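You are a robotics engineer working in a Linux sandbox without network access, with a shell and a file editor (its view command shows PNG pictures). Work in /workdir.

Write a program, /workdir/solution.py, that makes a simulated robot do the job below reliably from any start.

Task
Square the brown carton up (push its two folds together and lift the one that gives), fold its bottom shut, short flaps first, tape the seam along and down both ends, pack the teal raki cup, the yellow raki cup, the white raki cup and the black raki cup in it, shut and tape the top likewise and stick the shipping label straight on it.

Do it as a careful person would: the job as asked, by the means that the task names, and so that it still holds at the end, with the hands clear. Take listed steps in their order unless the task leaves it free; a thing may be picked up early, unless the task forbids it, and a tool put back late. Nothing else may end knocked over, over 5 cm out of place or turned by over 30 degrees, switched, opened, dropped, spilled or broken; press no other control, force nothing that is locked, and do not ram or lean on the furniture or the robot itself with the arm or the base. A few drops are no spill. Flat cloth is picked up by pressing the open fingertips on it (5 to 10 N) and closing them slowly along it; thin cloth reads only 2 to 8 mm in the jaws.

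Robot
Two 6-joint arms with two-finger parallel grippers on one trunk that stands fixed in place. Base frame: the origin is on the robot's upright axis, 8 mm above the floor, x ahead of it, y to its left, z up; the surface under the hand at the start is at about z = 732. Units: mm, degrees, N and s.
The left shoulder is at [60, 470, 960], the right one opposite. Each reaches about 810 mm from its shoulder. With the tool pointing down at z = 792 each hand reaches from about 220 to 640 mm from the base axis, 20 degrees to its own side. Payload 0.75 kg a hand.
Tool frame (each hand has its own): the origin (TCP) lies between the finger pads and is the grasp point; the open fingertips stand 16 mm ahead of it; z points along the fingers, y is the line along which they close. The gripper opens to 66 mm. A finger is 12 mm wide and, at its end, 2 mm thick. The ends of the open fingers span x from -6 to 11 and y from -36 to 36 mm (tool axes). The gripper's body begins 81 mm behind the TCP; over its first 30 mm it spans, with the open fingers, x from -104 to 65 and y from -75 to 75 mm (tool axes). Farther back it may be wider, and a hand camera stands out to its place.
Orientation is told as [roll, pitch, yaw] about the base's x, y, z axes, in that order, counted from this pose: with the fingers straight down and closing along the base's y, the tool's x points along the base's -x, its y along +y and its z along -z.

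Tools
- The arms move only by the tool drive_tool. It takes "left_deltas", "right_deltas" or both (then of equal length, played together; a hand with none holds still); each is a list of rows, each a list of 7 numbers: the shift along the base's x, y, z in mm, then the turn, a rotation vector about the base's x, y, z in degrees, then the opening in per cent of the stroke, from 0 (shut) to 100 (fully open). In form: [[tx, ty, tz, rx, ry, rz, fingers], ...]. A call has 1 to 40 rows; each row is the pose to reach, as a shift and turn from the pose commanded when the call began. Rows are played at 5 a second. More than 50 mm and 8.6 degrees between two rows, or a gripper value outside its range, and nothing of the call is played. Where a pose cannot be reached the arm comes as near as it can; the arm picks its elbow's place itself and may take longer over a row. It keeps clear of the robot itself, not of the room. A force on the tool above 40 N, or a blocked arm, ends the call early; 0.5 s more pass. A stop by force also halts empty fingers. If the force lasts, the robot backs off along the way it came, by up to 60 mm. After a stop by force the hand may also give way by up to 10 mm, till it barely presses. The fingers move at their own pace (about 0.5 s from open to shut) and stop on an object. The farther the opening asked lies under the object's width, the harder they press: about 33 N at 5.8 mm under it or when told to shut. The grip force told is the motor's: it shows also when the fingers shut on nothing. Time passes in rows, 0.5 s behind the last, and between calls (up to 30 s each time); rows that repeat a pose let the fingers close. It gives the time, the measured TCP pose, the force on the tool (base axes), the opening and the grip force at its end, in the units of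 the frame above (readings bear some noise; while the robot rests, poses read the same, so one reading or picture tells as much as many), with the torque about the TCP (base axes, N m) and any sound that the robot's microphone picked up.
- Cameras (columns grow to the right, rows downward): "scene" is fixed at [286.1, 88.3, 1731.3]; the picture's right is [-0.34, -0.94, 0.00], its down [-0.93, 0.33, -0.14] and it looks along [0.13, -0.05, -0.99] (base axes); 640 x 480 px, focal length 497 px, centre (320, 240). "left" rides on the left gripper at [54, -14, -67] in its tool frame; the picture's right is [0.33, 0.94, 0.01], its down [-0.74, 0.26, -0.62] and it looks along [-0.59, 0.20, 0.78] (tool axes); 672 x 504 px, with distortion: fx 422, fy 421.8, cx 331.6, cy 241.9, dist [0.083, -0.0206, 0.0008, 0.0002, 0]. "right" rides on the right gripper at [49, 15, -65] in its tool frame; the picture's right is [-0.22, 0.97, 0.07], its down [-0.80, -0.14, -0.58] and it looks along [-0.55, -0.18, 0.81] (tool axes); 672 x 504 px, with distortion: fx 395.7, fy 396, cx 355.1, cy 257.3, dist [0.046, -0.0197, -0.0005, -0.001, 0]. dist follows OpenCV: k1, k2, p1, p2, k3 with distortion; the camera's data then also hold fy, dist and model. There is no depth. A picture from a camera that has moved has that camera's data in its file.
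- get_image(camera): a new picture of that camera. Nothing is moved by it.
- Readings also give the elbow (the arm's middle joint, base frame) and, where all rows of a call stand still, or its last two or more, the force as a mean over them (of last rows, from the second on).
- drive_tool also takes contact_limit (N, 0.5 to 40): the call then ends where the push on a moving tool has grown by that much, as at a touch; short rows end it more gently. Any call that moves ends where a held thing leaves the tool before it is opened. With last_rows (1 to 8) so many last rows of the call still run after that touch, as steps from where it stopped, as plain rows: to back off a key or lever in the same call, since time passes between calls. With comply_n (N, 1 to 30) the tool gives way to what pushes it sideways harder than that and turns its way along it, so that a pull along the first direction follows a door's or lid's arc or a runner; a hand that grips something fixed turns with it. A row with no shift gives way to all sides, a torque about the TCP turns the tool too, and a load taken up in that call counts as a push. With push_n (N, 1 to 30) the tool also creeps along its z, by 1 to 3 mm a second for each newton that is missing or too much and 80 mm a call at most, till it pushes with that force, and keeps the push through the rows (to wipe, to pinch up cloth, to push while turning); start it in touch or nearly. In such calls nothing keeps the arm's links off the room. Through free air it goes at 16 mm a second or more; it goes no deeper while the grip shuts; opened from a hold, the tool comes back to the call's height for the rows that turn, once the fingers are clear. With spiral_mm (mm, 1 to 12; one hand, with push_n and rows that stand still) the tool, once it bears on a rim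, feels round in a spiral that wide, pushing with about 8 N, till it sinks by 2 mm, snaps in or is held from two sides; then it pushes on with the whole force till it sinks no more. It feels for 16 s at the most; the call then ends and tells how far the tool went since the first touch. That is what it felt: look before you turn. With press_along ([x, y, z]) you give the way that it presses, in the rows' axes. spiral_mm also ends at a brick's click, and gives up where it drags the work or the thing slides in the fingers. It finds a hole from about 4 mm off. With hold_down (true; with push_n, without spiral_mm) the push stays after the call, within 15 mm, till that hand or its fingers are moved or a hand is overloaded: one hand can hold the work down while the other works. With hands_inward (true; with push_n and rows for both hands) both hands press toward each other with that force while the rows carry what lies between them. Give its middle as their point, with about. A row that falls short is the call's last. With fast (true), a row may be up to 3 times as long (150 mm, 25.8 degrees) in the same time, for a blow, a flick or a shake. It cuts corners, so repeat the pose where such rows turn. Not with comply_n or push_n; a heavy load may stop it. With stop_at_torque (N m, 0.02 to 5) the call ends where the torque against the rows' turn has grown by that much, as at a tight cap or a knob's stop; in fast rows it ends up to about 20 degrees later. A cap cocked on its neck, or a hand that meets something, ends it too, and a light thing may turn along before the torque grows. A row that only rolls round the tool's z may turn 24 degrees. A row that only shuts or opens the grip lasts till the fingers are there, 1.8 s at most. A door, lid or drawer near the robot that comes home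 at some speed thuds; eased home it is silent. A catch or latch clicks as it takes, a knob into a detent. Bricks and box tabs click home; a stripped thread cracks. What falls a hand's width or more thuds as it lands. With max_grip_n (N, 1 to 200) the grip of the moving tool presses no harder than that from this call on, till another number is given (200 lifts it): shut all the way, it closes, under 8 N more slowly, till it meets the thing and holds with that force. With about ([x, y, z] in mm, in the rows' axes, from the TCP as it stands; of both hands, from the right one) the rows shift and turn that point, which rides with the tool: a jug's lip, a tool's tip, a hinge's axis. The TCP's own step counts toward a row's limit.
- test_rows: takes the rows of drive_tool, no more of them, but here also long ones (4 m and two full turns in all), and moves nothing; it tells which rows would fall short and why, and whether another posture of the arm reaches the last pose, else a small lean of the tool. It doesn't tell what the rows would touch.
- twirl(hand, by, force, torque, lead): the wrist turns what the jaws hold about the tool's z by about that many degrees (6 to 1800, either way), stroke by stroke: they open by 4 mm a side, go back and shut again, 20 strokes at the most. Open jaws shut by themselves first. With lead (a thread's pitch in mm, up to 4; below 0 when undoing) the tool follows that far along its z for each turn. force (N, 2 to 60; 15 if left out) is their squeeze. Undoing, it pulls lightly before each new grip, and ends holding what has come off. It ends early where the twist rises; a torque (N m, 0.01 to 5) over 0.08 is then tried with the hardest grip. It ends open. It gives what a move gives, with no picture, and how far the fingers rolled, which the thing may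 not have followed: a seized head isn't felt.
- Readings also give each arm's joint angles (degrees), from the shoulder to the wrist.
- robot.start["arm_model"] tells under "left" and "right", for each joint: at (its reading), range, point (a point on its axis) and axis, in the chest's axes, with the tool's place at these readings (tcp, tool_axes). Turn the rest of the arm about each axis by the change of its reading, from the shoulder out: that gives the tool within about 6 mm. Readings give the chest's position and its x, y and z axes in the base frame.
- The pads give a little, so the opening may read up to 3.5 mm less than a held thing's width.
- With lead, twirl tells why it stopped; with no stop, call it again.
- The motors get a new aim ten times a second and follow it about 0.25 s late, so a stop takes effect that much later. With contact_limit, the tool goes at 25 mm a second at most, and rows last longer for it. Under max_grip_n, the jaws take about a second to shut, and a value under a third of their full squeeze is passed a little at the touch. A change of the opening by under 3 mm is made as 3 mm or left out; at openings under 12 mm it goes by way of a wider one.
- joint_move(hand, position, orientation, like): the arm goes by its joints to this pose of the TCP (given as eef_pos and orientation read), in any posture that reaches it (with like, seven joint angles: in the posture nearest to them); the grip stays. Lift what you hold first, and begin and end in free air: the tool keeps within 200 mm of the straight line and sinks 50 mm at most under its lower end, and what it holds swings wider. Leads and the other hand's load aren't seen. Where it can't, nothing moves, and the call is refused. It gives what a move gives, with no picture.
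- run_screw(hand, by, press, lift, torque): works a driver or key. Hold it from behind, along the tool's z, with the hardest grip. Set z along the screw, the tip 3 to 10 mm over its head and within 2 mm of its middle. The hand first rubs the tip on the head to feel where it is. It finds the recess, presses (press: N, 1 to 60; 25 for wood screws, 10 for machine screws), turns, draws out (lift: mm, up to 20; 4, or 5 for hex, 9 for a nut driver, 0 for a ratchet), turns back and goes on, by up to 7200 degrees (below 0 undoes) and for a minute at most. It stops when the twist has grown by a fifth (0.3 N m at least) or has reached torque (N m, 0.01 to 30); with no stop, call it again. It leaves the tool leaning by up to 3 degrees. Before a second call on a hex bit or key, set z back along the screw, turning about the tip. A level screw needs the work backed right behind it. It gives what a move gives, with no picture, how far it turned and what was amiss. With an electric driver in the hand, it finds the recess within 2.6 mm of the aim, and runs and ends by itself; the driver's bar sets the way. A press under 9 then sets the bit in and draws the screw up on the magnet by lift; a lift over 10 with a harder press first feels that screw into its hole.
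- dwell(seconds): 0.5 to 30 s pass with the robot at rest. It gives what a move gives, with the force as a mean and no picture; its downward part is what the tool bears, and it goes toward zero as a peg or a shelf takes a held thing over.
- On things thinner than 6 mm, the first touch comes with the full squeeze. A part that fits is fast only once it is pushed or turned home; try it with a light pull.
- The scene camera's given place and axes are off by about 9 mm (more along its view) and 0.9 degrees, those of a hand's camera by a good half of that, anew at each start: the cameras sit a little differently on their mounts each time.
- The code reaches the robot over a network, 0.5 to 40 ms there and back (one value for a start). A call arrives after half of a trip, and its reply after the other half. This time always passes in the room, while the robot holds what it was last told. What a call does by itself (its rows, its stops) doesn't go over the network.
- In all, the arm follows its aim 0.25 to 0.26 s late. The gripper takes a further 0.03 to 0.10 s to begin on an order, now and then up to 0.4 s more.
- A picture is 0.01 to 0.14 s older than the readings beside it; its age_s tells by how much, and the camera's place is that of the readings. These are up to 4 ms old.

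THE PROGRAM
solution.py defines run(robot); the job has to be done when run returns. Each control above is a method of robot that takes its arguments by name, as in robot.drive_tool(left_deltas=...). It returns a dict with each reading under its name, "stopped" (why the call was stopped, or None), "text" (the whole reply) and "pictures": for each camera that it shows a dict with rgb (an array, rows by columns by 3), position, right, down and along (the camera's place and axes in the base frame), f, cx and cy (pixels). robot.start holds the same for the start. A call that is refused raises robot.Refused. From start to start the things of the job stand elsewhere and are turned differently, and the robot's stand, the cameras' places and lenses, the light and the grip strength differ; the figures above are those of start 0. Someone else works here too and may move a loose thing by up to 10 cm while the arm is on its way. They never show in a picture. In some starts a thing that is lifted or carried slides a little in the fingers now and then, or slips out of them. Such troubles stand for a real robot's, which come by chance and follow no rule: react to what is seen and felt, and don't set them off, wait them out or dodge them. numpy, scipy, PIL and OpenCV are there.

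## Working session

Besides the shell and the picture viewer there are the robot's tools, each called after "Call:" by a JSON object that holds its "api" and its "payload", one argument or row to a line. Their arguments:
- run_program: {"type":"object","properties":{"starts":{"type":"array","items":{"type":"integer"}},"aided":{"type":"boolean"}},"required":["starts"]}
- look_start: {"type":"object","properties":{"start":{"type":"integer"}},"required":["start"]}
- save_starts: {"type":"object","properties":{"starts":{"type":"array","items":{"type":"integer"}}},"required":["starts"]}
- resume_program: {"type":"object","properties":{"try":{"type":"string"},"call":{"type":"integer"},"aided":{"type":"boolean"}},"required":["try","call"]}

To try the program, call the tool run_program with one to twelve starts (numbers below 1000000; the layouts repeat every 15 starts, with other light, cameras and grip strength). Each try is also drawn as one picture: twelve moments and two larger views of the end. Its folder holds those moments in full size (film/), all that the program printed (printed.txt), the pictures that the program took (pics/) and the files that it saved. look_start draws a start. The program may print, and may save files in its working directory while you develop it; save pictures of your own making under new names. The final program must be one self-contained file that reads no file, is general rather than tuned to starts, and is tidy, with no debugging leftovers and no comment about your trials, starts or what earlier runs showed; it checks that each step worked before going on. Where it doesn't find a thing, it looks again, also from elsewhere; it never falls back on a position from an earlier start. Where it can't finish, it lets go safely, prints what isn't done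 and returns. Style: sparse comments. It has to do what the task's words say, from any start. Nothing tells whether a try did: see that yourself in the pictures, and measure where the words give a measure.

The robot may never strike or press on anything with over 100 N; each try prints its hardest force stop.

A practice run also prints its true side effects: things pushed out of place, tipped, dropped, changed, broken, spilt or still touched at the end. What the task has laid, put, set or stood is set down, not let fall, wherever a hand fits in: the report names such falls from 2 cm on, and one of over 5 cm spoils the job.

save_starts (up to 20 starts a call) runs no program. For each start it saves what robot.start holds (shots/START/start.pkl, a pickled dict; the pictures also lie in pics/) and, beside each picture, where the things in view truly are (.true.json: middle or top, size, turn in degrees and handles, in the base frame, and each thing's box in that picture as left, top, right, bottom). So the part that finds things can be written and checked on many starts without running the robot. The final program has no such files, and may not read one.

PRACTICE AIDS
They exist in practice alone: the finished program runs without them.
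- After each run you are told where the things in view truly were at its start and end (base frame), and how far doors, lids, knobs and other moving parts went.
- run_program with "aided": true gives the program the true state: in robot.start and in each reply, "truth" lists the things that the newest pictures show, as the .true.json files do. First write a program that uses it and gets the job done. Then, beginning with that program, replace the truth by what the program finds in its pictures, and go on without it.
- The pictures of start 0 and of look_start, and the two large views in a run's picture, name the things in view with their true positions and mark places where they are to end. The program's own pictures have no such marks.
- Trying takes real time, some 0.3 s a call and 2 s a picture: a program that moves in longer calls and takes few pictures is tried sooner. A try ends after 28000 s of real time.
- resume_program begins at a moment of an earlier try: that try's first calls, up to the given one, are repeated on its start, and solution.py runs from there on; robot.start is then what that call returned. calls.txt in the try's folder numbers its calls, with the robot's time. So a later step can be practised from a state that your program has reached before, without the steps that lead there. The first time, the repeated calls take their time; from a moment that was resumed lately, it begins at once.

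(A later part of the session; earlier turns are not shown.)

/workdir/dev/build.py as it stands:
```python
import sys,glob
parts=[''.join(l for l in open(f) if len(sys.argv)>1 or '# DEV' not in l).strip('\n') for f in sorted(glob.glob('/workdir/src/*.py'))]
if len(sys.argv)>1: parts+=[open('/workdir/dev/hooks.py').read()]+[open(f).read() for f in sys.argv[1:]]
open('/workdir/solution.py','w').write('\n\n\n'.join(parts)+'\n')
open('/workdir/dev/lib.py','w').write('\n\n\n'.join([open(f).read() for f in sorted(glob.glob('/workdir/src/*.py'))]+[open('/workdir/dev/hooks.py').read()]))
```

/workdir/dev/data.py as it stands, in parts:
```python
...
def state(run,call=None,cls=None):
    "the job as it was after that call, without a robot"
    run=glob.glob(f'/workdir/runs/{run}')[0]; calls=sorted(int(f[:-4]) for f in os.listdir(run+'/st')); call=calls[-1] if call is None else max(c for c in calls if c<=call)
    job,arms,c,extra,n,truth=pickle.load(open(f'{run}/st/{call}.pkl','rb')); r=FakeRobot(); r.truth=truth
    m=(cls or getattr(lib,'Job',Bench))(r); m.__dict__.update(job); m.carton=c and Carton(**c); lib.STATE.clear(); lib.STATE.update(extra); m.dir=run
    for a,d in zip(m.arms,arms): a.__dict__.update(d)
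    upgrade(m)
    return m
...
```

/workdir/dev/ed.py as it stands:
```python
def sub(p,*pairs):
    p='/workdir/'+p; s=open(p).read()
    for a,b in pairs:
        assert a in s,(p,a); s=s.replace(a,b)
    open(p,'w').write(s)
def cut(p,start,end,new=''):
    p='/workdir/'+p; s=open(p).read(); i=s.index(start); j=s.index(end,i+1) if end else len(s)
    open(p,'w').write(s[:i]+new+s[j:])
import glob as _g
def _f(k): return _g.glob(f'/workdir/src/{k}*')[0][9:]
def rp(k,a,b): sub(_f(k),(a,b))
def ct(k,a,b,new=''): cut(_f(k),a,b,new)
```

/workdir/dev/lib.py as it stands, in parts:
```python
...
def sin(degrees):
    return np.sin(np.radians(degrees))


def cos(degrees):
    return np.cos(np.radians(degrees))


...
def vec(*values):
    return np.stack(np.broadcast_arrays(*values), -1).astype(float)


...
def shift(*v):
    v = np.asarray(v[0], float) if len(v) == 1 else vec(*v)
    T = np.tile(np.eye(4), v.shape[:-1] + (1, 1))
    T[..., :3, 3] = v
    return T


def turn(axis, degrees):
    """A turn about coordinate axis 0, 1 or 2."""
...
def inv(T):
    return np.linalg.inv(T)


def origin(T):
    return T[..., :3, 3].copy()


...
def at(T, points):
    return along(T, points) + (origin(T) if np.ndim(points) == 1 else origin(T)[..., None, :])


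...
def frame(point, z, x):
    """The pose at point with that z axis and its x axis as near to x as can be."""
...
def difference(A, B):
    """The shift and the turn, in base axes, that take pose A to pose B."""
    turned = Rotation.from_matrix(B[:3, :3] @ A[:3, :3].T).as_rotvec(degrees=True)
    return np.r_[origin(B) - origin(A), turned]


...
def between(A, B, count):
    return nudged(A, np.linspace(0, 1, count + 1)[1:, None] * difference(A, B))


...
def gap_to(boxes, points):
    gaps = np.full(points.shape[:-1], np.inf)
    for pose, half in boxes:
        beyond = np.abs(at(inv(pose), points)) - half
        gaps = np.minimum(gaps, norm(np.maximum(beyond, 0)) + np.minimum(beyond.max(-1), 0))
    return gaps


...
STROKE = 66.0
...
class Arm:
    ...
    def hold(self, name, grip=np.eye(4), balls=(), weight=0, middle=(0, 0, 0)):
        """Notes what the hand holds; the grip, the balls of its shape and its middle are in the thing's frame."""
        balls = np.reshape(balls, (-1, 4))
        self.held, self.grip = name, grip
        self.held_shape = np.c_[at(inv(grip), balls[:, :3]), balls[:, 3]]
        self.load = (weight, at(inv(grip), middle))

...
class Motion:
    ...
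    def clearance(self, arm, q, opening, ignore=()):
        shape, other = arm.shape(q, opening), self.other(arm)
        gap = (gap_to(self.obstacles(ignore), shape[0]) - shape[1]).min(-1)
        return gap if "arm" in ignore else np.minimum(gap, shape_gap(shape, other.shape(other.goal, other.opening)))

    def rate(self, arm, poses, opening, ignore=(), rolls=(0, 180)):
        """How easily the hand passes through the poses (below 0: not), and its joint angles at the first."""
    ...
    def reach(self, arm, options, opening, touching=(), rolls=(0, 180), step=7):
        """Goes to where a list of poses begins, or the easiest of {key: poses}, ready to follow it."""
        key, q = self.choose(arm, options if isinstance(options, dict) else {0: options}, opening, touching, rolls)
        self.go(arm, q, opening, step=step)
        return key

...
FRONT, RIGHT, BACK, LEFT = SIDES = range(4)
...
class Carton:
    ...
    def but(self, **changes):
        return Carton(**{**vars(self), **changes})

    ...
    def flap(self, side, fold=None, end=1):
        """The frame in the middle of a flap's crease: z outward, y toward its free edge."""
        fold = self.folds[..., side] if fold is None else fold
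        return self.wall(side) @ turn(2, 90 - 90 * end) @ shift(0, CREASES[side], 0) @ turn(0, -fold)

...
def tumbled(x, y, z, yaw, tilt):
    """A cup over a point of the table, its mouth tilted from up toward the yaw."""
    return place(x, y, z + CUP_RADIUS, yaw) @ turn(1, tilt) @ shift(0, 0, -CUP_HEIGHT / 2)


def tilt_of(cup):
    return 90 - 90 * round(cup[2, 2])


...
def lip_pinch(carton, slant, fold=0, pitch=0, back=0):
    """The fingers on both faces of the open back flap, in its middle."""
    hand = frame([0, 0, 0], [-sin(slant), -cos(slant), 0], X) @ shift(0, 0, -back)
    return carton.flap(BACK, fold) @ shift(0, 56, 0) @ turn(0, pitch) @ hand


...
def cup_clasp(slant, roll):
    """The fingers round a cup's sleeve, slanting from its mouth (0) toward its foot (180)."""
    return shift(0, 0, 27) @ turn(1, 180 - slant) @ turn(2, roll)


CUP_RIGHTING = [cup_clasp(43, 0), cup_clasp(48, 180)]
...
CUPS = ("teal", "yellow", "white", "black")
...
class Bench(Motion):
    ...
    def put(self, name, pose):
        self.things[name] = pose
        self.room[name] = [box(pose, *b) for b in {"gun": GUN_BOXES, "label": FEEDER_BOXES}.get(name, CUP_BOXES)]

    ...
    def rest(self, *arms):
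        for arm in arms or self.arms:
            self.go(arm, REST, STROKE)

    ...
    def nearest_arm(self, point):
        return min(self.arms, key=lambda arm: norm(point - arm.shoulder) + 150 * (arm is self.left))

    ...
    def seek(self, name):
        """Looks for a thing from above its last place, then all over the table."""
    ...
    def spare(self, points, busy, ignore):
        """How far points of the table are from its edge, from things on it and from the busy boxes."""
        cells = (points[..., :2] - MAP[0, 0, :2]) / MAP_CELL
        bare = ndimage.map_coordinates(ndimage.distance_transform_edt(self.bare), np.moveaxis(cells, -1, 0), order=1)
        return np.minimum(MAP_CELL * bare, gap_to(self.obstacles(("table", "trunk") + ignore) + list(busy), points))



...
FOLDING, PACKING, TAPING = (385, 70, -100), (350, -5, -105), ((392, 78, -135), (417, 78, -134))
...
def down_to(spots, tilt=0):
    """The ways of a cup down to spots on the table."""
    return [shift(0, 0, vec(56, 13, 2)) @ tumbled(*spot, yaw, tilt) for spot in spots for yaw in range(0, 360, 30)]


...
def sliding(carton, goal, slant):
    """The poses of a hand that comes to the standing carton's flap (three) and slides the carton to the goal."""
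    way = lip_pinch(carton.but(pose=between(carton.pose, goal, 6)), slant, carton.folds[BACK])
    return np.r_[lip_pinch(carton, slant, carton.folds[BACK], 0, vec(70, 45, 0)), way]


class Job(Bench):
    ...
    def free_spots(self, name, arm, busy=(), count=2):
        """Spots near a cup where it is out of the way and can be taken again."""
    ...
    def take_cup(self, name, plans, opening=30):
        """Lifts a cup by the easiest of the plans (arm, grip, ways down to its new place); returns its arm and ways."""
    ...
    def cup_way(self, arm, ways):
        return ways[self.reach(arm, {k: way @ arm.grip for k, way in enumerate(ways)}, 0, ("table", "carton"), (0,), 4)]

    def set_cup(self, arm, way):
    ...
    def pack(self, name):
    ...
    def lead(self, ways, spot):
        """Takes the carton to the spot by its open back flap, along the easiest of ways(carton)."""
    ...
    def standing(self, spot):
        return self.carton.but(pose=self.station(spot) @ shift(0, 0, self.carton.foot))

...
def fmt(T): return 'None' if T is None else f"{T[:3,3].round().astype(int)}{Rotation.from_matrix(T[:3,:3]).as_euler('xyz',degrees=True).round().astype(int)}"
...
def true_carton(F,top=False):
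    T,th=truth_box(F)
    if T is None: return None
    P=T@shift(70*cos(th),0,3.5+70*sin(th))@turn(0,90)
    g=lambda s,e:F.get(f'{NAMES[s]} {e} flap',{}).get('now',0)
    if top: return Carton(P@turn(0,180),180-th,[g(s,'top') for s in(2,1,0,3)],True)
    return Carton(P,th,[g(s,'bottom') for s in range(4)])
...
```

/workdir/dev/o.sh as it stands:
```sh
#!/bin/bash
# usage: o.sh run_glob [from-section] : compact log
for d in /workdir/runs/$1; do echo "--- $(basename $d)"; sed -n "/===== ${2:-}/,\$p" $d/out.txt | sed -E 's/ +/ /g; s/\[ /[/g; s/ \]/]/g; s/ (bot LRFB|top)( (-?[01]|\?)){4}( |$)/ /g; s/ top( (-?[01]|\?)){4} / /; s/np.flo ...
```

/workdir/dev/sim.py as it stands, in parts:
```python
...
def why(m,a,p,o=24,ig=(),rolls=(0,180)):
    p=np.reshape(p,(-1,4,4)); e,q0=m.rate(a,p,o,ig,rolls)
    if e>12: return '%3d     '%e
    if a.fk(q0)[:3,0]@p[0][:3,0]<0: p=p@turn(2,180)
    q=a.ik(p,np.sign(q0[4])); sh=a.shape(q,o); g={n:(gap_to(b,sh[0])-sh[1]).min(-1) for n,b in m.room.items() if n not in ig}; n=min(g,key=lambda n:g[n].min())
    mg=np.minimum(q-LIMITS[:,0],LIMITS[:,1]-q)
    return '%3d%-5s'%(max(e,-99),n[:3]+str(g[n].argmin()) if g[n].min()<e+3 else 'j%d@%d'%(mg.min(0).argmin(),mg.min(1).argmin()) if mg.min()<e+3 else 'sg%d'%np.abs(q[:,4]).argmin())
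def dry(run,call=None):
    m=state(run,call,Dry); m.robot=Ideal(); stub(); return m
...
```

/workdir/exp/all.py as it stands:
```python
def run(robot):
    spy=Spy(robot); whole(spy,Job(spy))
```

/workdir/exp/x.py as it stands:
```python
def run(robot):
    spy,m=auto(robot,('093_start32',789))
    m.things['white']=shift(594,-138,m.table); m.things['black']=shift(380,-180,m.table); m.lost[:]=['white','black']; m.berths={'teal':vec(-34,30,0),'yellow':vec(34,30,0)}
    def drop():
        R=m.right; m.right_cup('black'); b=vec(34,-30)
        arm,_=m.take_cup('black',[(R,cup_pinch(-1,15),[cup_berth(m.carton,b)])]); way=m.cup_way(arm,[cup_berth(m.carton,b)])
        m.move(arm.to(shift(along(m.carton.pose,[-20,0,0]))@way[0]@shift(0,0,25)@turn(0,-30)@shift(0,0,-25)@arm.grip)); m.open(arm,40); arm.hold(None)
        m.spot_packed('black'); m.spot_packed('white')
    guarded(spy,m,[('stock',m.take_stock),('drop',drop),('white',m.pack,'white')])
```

```bash
cd /workdir && for d in runs/09[456]_*; do grep -A1 " down " $d/out.txt | sed -E 's/ +/ /g; s/\[ /[/g; s/bot LRFB[^[]*//; s/ off.*//; s/\[0\. .*//' | grep -v '^--' | tr '\n' ' '; echo; done | grep .; cd dev; python - <<'E'
from sim import *
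for n in range(243,251):
    m=state('096_start56',n); L=m.left; T=m.robot.truth; c=true_carton(T); print(n,L.width,fmt(c.pose),c.folds[BACK],fmt(L.target),difference(L.target,L.pose)[:3].round(),L.force,at(inv(c.flap(BACK))@inv(lib.STATE['g']),origin(L.pose)).round())
m=dry('096_start56',262); c=m.carton; g=m.standing(FOLDING).pose
print({a:why(m,m.left,sliding(c,g,a),30,('carton','arm')) for a in(0,15,30,45,60,75)})
E
```

```text
#308 down wall 78 78 102 [319 90 853][-90 -2 -100] L e[2 -1 4] F[1 -1 4] w2 #325 carton [387 59 846][0 0 -100] 78  
#292 down wall 74 74 106 [325 100 855][-90 0 -100] L e[4 -1 6] F[1 1 9] w2 #309 carton [392 70 855][0 0 -99] 76  
#285 down wall 89 89 91 [310 87 848][-88 0 -100] L e[1 0 1] F[1 -2 1] w2 #303 carton [393 75 849][0 0 -98] 89  #647 down wall 89 89 ? [421 -18 784][91 1 -104] L e[3 0 4] F[3 -2 1] w2 #665 carton [355 -3 781][0 0 -104] 90  #788 down wall 89 89 ? [452 57 779][90 0 -99] L e[0 -5 1] F[3 -4 -1] w2 #805 carton [385 66 781][0 0 -99] 90  
#241 down wall 82 82 98 [318 92 864][-90 0 -100] L e[2 0 10] F[0 1 9] w2 #258 carton [390 69 861][0 0 -100] 82  #460 down wall 89 89 91 [425 -22 797][90 1 -106] L e[2 1 13] F[3 -1 5] w2 #476 carton [352 -3 792][0 0 -106] 90  #601 down wall 89 89 ? [457 58 795][90 0 -100] L e[-2 -3 1] F[3 -5 -1] w2 #616 carton [382 69 792][0 0 -100] 90  
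#241 down wall 85 85 95 [321 87 867][-90 0 -100] L e[5 2 6] F[2 1 7] w2 #257 carton [391 72 868][0 0 -98] 85  #667 down wall 89 89 91 [425 -37 800][87 2 -106] L e[8 1 15] F[1 2 8] w2 #683 carton [349 -15 799][0 0 -105] 90  #812 down wall 89 89 ? [457 53 797][90 0 -100] L e[-3 -4 1] F[3 -4 0] w2 #829 carton [381 66 799][0 0 -100] 90  
#247 down wall 81 81 99 [319 95 862][-90 0 -100] L e[3 0 5] F[1 1 9] w2 #264 carton [390 71 862][0 0 -100] 81  #679 down wall 88 ? 92 [425 -22 795][90 1 -105] L e[3 1 6] F[4 -5 2] w2 #696 carton [352 -3 794][0 0 -105] 90  #777 down wall 88 88 ? [455 55 793][90 0 -100] L e[-3 -2 0] F[3 -4 -1] w2 #795 carton [382 67 794][0 0 -99] 90  
#242 down wall 86 86 94 [314 87 851][-90 0 -100] L e[1 0 1] F[1 0 2] w2 #259 carton [389 68 855][0 0 -99] 86  #455 down wall 90 90 ? [425 -21 793][94 1 -105] L e[1 -1 13] F[1 -3 -1] w2 #472 carton [357 -3 786][0 0 -106] 90  #550 down wall 90 90 ? [452 55 782][90 0 -99] L e[-3 -5 0] F[3 -4 0] w2 #567 carton [383 64 786][0 0 -99] 90  
#221 down wall 87 87 93 [325 88 851][-89 0 -101] L e[2 1 3] F[1 0 2] w2 #239 carton [391 76 852][0 0 -97] 86  #431 down wall 90 90 90 [434 -30 784][90 1 -106] L e[7 1 10] F[0 3 8] w2 #446 carton [356 -7 784][0 0 -105] 90  #526 down wall 90 90 ? [463 54 782][90 0 -100] L e[-3 -3 0] F[1 -2 -2] w2 #543 carton [384 68 784][0 0 -99] 90  
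#247 down wall 83 83 97 [373 79 846][-67 0 -104] L e[12 -4 45] F[6 -3 22] w5 #262 carton [516 31 858][0 0 -108] 85  
#259 down wall 82 82 98 [317 96 860][-90 0 -99] L e[3 0 5] F[1 0 5] w2 #275 carton [390 74 857][0 0 -99] 82  #469 down wall 90 90 90 [424 -21 794][89 2 -106] L e[4 1 17] F[3 -1 6] w2 #486 carton [354 -2 788][0 0 -106] 90  #576 down wall 90 90 90 [452 55 791][90 0 -100] L e[-4 -5 3] F[2 -4 0] w2 #594 carton [380 68 788][0 0 -100] 90  
243 30.2 [437  70 818][  89    0 -119] 2.5 [345 128 886][118  22  29] [-0.  1.  0.] [-3.1  1.7  2.1] [13. 65.  1.]
244 12.0 [439  66 818][  89    0 -120] -3.2 [345 128 886][118  22  29] [-0. -6.  9.] [-3.   1.2  9.7] [13. 66.  5.]
245 2.5 [425  60 874][  42    0 -105] -12.3 [ 430   65 1016][157  38  62] [1. 0. 4.] [-0.5  0.9  0.9] [16. 69. 18.]
246 4.2 [437  55 870][  34    1 -105] -13.2 [456  58 980][180  40  80] [ 8. -4. 33.] [ 2.2 -1.3 14.7] [16. 67. 17.]
247 5.0 [442  54 869][  31    1 -105] -7.2 [456  58 964][180  40  80] [12. -4. 45.] [ 6.4 -3.1 21.6] [15. 66. 17.]
248 24.1 [434  56 870][  36    1 -106] -5.0 [456  58 964][180  40  80] [6. 2. 4.] [ 2.4 -0.4  4. ] [20. 22.  6.]
249 23.8 [437  56 875][  35    1 -108] -5.4 [ 462   96 1010][-180   40   80] [0. 1. 1.] [-0.3 -0.1 -0.5] [56. 63. 12.]
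250 65.8 [489  39 873][   3   -2 -112] -5.6 [ 312  216 1162][-158  -42  -92] [ 1. -0.  0.] [ 1.1 -0.5  0.9] [  97.  231. -310.]
{0: ' -2j2@0 ', 15: ' -2j2@0 ', 30: ' -2j2@0 ', 45: ' -2j2@0 ', 60: ' -2j2@0 ', 75: ' -3j1@2 '}
```

```bash
cd /workdir && python - <<'E'
import sys; sys.path.insert(0,'dev')
from ed import *
ct('60','def lip_pinch','\n\ndef dab','''def lip_pinch(carton, slant, fold=0, pitch=0, back=0, side=BACK):
    """The fingers on both faces of an open long flap, in its middle, slanting in from the left."""
    hand = frame([0, 0, 0], [(1 - side) * sin(slant), -cos(slant), 0], X) @ shift(0, 0, -back)
    return carton.flap(side, fold) @ shift(0, 56, 0) @ turn(0, pitch) @ hand
''')
ct('80','def sliding(','\n\nclass Job','''def sliding(carton, goal, side, slant):
    """The poses of a hand that comes to the standing carton's flap (three) and slides the carton to the goal."""
    way = lip_pinch(carton.but(pose=between(carton.pose, goal, 6)), slant, carton.folds[side], side=side)
    return np.r_[lip_pinch(carton, slant, carton.folds[side], 0, vec(70, 45, 0), side), way]
''')
rp('80','''                self.lead(lambda carton: {a: sliding(carton, goal, a) for a in (30, 15, 45)}, spot)''','''                holds = list(itertools.product((BACK, FRONT), (30, 15, 45, 58)))
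                self.lead(lambda carton: {hold: sliding(carton, goal, *hold) for hold in holds}, spot)''')
rp('80','vec(25, -10, 0)) @ lip_pinch','vec(25, -7, 3)) @ lip_pinch')
rp('80','''options[self.reach(arm, options, 30, ("carton", "arm"))]''','''options[self.reach(arm, options, 38, ("carton", "arm"))]''')
rp('80','by its open back flap,','by an open long flap,')
ct('60','def cup_clasp','\n\nCUP_RIGHTING','''def cup_clasp(slant, roll, spin=0):
    """The fingers round a cup's sleeve, slanting from its mouth (0) toward its foot (180)."""
    return shift(0, 0, 27) @ turn(2, spin) @ turn(1, 180 - slant) @ turn(2, roll) @ shift(0, 0, -4 - abs(spin) / 5)
''')
ct('80','            arm = self.nearest_arm(origin(self.things[name]))\n            spots = self.free_spots(name, arm, count=5)','            self.seek(name)\n        raise','''            arms = sorted(self.arms, key=lambda arm: arm is not self.nearest_arm(origin(self.things[name])))
            plans = []
            for plan in itertools.chain(*[self.turnings(name, arm) for arm in arms]):
                plans.append(plan)
                if self.cup_ease(name, *plan) > 3:
                    break
            arm, ways = self.take_cup(name, plans, STROKE)
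            self.set_cup(arm, self.cup_way(arm, ways))
''')
rp('80','''            tilt = tilt_of(self.things[name])
            if tilt == 0:
''','''            if not tilt_of(self.things[name]):
''')
rp('80','''    def cup_ease(''','''    def turnings(self, name, arm):
        """Plans for take_cup that bring a fallen cup nearer to standing, the best first."""
        spots, lies = self.free_spots(name, arm, count=5), tilt_of(self.things[name]) == 90
        if lies:
            yield from [(arm, grip, down_to(spots)) for grip in CUP_RIGHTING]
        ways = [way for way in down_to(spots, 90)
                if any(self.rate(arm, way @ grip, STROKE, (name, "arm"), (0,))[0] > 6 for grip in CUP_RIGHTING)]
        for spin, slant, roll in itertools.product((0, 22, -22), (90, 110, 70, 125, 55, 135) if lies else (135,), (0, 180)):
            yield arm, cup_clasp(slant, roll, spin), ways

    def cup_ease(''')
ct('80','        return min(8, *(max([self.rate','\n    def take_cup','''        ease = 8
        for choices in (picks, [way @ grip for way in ways]):
            if ease > -2:
                ease = min(ease, max([self.rate(arm, poses, opening, (name, "arm"), (0,))[0] for poses in choices], default=-99))
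        return ease
''')
E
python dev/build.py exp/all.py; cd dev; cat > tfall.py <<'E'
from sim import *
rng=np.random.default_rng(int(sys.argv[1])); bad=0
for k in range(int(sys.argv[2])):
    m=dry('093_start32',789); m.tight=-9; m.berths={'teal':vec(-34,30,0),'yellow':vec(34,30,0)}; m.lost[:]=[]
    for n in CUPS: m.room.pop(n,0)
    for a in m.arms: a.hold(None)
    m.rest()
    while 1:
        x,y,yaw=(628,-101,38) if k==0 else rng.uniform([260,-400,0],[640,200,360])
        if m.spare(vec(x,y,m.table+25)[None],(),())[0]>30 or k==0: break
    m.put('white',tumbled(x,y,m.table,yaw,90)); n0=m.robot.n; t=time.time()
    try: m.pack('white'); print('ok',m.robot.n-n0,round(time.time()-t),end='; ')
    except Failed as e: print('\nFAIL',np.round([x,y,yaw]),{n:round(gap_to(b,vec(x,y,m.table+25))[()]) for n,b in m.room.items() if n in('carton','label','leaflet','trunk')})
E
(OMP_NUM_THREADS=1 python tfall.py 1 14 > /tmp/a.txt & OMP_NUM_THREADS=1 python tfall.py 2 14 >/tmp/b.txt; wait; cat /tmp/a.txt /tmp/b.txt) | cut -c1-200
```

```text
  NO right {0: ' -5lab1 '}

FAIL [ 628 -101   38] {'trunk': 429, 'leaflet': 124, 'carton': 216, 'label': 89}
ok 23 1; ok 36 2; ok 35 2; ok 23 1; ok 23 1; ok 22 1;   NO left {0: ' -2car1 '}

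FAIL [555. -32. 330.] {'trunk': 356, 'leaflet': 74, 'carton': 129, 'label': 53}
ok 24 1; ok 23 1; ok 37 3; ok 22 1; ok 35 2; ok 36 2;   NO right {0: ' -5lab1 '}

FAIL [ 628 -101   38] {'trunk': 429, 'leaflet': 124, 'carton': 216, 'label': 89}
ok 36 4; ok 23 1; ok 36 2; ok 34 2; ok 34 2; ok 36 2; ok 34 2;   NO right {0: ' -6car0 '}

FAIL [583. -13. 146.] {'trunk': 383, 'leaflet': 49, 'carton': 151, 'label': 86}
  NO left {0: ' -3car1 '}

FAIL [456. -44. 310.] {'trunk': 257, 'leaflet': 126, 'carton': 35, 'label': 52}
ok 38 4;   NO right {0: ' -7lab1 '}

FAIL [ 575. -101.  249.] {'trunk': 376, 'leaflet': 136, 'carton': 165, 'label': 40}
ok 35 3; ok 35 2; /workdir/dev/lib.py:1399: UserWarning: Gimbal lock detected. Setting third angle to zero since it is not possible to uniquely determine all angles.
  if self.spot(name, [self.picture(arm)], self.around(name), 12):
/workdir/dev/lib.py:1399: UserWarning: Gimbal lock detected. Setting third angle to zero since it is not possible to uniquely determine all angles.
  if self.spot(name, [self.picture(arm)], self.around(name), 12):
/workdir/dev/lib.py:1385: UserWarning: Gimbal lock detected. Setting third angle to zero since it is not possible to uniquely determine all angles.
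  if self.spot(name, views, self.around(name)) or self.spot_fallen(name, views):
/workdir/dev/lib.py:1385: UserWarning: Gimbal lock detected. Setting third angle to zero since it is not possible to uniquely determine all angles.
  if self.spot(name, views, self.around(name)) or self.spot_fallen(name, views):
```

```bash
cd /workdir && python - <<'E'
import sys; sys.path.insert(0,'dev')
from ed import *
rp('25','''                ease = min(ease, self.clearance(arm, q, arm.width if arm.held else opening, ignore).min())
''','''                # The shapes are generous, so a slight overlap will do where nothing else does.
                gap = self.clearance(arm, q, arm.width if arm.held else opening, ignore).min()
                ease = min(ease, max(gap, gap / 3.5))
''')
E
python dev/build.py exp/x.py
```

```text
(no output)
```

Call:
{"api": "resume_program", "payload": {
  "try": "093_start32",
  "call": 789,
  "aided": true
}}

```text
start 32: the program ran to its end; ended at 2087 s after 193 calls; force stops 0; side effects: pk cup black was dropped, not set down; picture: runs/097_start32/film.png
truly, at the start (base frame, mm): teal raki cup middle [293.0, -21.0, 759.0], turned 92.0 degrees; brown carton inside top [313.0, 207.0, 807.0], turned -17.0 degrees; yellow raki cup middle [289.0, 57.0, 759.0], turned -7.0 degrees; white raki cup middle [538.0, -15.0, 759.0], turned -163.0 degrees; black raki cup middle [279.0, -201.0, 759.0], turned -142.0 degrees; shipping label middle [467.0, -158.0, 809.0], turned -69.0 degrees; brown carton back bottom flap middle [435.0, 126.0, 744.0], turned to 0.0 degrees (shut 90.0, open 0.0); brown carton back wall middle [459.0, 204.0, 744.0], turned to 178.0 degrees (shut 90.0, open 0.0); brown carton front bottom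 flap middle [301.0, 167.0, 735.0], turned to -0.0 degrees (shut 90.0, open 0.0); brown carton left bottom flap middle [278.0, 178.0, 742.0], turned to 0.0 degrees (shut 90.0, open 0.0); brown carton left wall middle [301.0, 252.0, 742.0], turned to 2.0 degrees (shut 90.0, open 0.0); brown carton right bottom flap middle [460.0, 123.0, 738.0], turned to -0.0 degrees (shut 90.0, open 0.0); label feeder middle [491.0, -148.0, 771.0], turned -69.0 degrees; brown carton back top flap middle [482.0, 282.0, 744.0], turned to 0.0 degrees (shut 90.0, open 0.0); brown carton left top flap middle [323.0, 326.0, 742.0], turned to 0.0 degrees (shut 90.0, open 0.0); brown carton front top flap middle [348.0, 322.0, 735.0], turned to -0.0 degrees (shut 90.0, open 0.0)
truly, at the end (base frame, mm): brown carton middle [424.0, -16.0, 781.0], turned -104.0 degrees; teal raki cup middle [394.0, 24.0, 766.0], turned 9.0 degrees; brown carton inside top [355.0, 1.0, 741.0], turned -104.0 degrees; yellow raki cup middle [379.0, -47.0, 766.0], turned -53.0 degrees; white raki cup middle [632.0, -99.0, 756.0], turned 128.0 degrees; black raki cup middle [319.0, 9.0, 763.0], turned -127.0 degrees; shipping label middle [467.0, -158.0, 809.0], turned -69.0 degrees; brown carton front top flap middle [427.0, -17.0, 862.0], turned to -4.6 degrees (shut 90.0, open 0.0); brown carton right top flap middle [331.0, -94.0, 858.0], turned to 0.0 degrees (shut 90.0, open 0.0); brown carton back top flap middle [285.0, 16.0, 862.0], turned to 1.3 degrees (shut 90.0, open 0.0); brown carton left top flap middle [377.0, 94.0, 858.0], turned to 0.4 degrees (shut 90.0, open 0.0); brown carton right wall middle [331.0, -94.0, 781.0], turned to 89.2 degrees (shut 90.0, open 0.0); brown carton back wall middle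 [284.0, 17.0, 781.0], turned to 90.8 degrees (shut 90.0, open 0.0); brown carton left wall middle [377.0, 94.0, 781.0], turned to 89.2 degrees (shut 90.0, open 0.0); brown carton right bottom flap middle [339.0, -59.0, 739.0], turned to 89.8 degrees (shut 90.0, open 0.0); brown carton front bottom flap middle [390.0, -7.0, 735.0], turned to 90.1 degrees (shut 90.0, open 0.0)
truly, parts that move: brown carton back bottom flap turns from 90 (shut) to 0 (open) degrees: 0 at the start, -9.3 to 90.3 on the way, 90 at the end; brown carton back wall turns from 90 (shut) to 0 (open) degrees: 178 at the start, 45 to 178 on the way, 90.8 at the end; brown carton front bottom flap turns from 90 (shut) to 0 (open) degrees: -0 at the start, -1.5 to 90.3 on the way, 90.1 at the end; brown carton left bottom flap turns from 90 (shut) to 0 (open) degrees: 0 at the start, 0 to 104.6 on the way, 89.8 at the end; brown carton left wall turns from 90 (shut) to 0 (open) degrees: 2 at the start, 2 to 135 on the way, 89.2 at the end; brown carton right bottom flap turns from 90 (shut) to 0 (open) degrees: -0 at the start, -0.1 to 105.8 on the way, 89.8 at the end; brown carton back top flap turns from 90 (shut) to 0 (open) degrees: 0 at the start, -0.2 to 4.6 on the way, 1.3 at the end; brown carton left top flap turns from 90 (shut) to 0 (open) degrees: 0 at the start, 0 to 0.5 on the way, 0.4 at the end
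```

```bash
cd /workdir; dev/o.sh '097_*' stock | cut -c1-190 | head -50
```

```text
--- 097_start32
#789 ===== stock t 1748.3
#803 carton [354 -3 778][0 0 -104] 90 [3 1 -4 1] 0.95 off[2.2 -0.9 0.2 0 -0 0.2] true 91 [1.3 0 -4.6 0.4]
#814 inside [349.5 -6.1 762.9] [0 0 1] 0.25 true [386 -209 753] 88 104.0
#820 spot white 2 [604 -123 731][0 0 0] 0.21 [-24.6 -22.1 11.8 0]
#820 ===== drop t 1792.8
#824 spot black 1 [409 -149 731][0 0 0] 0.15 [22.5 59.9 1.8 0]
#832 spot black 2 None 0 None
#832 brown [392 -212 760.9] 0.75
#841 fallen [386.8 -208.9 754.9] [1 0.2 0] 0.57 true [386 -209 753] 88 104.0
#841 RETRY the right hand has no room to work ['drop2344', 'take_cup1651', 'approach1391', 'come1388', 'reach500', 'choose394']
#860 carton [354 -3 778][0 0 -104] 90 [3 1 -4 1] 0.95 off[2.2 -1.1 0.2 0 -0 0.2] true 91 [1.3 0 -4.6 0.4]
#865 spot black 1 [398 -159 731][0 0 0] 0.16 [12 50.5 1.8 0]
#872 spot black 2 None 0 None
#872 brown [392 -216 760.9] 0.76
#883 fallen [386.6 -208.8 754.9] [1 0.3 0] 0.58 true [386 -209 753] 88 104.0
#886 grasp black cup right 45.9
#899 spot black 2 None 0 None
#899 brown [360 -300 760.9] 0.77
#909 fallen [357.1 -299.6 754.9] [-0.5 0.9 0] 0.61 true [357 -300 753] 88 -151.0
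#914 spot black 1 None 0 None
#921 spot black 2 [442 -232 731][0 0 0] 0.16 [84.5 68.2 1.8 0]
#921 brown [360 -300 760.9] 0.78
#931 fallen [357.5 -299.3 754.9] [-0.5 0.9 0] 0.57 true [357 -300 753] 88 -151.0
#934 grasp black cup right 45.9
#948 spot black 2 [362 -296 731][0 0 0] 0.53 [-0.3 4 -0.2 0]
#952 spot black 1 [362 -296 731][0 0 0] 0.41 [0.3 3.8 -0.2 0]
#954 grasp black cup right 5.1
(thud) #970 inside [318.5 6 762.9] [0 0 1] 0.47 true [315 7 760] 0 -127.0
#982 inside [336.6 -62.3 761.9] [0 0 1] 0.37 true [628 -101 753] 88 128.0
#982 ===== white t 2087.4
#982 END t 2087.4 cpu 25
```

```bash
cd /workdir && wc -l src/*.py
```

```text
   151 src/10_geometry.py
   151 src/20_arm.py
   239 src/25_motion.py
    60 src/30_camera.py
    88 src/35_calibration.py
    57 src/40_carton.py
    97 src/45_vision.py
   252 src/50_things.py
   123 src/60_holds.py
   198 src/70_bench.py
   727 src/80_job.py
    24 src/90_run.py
  2167 total
```

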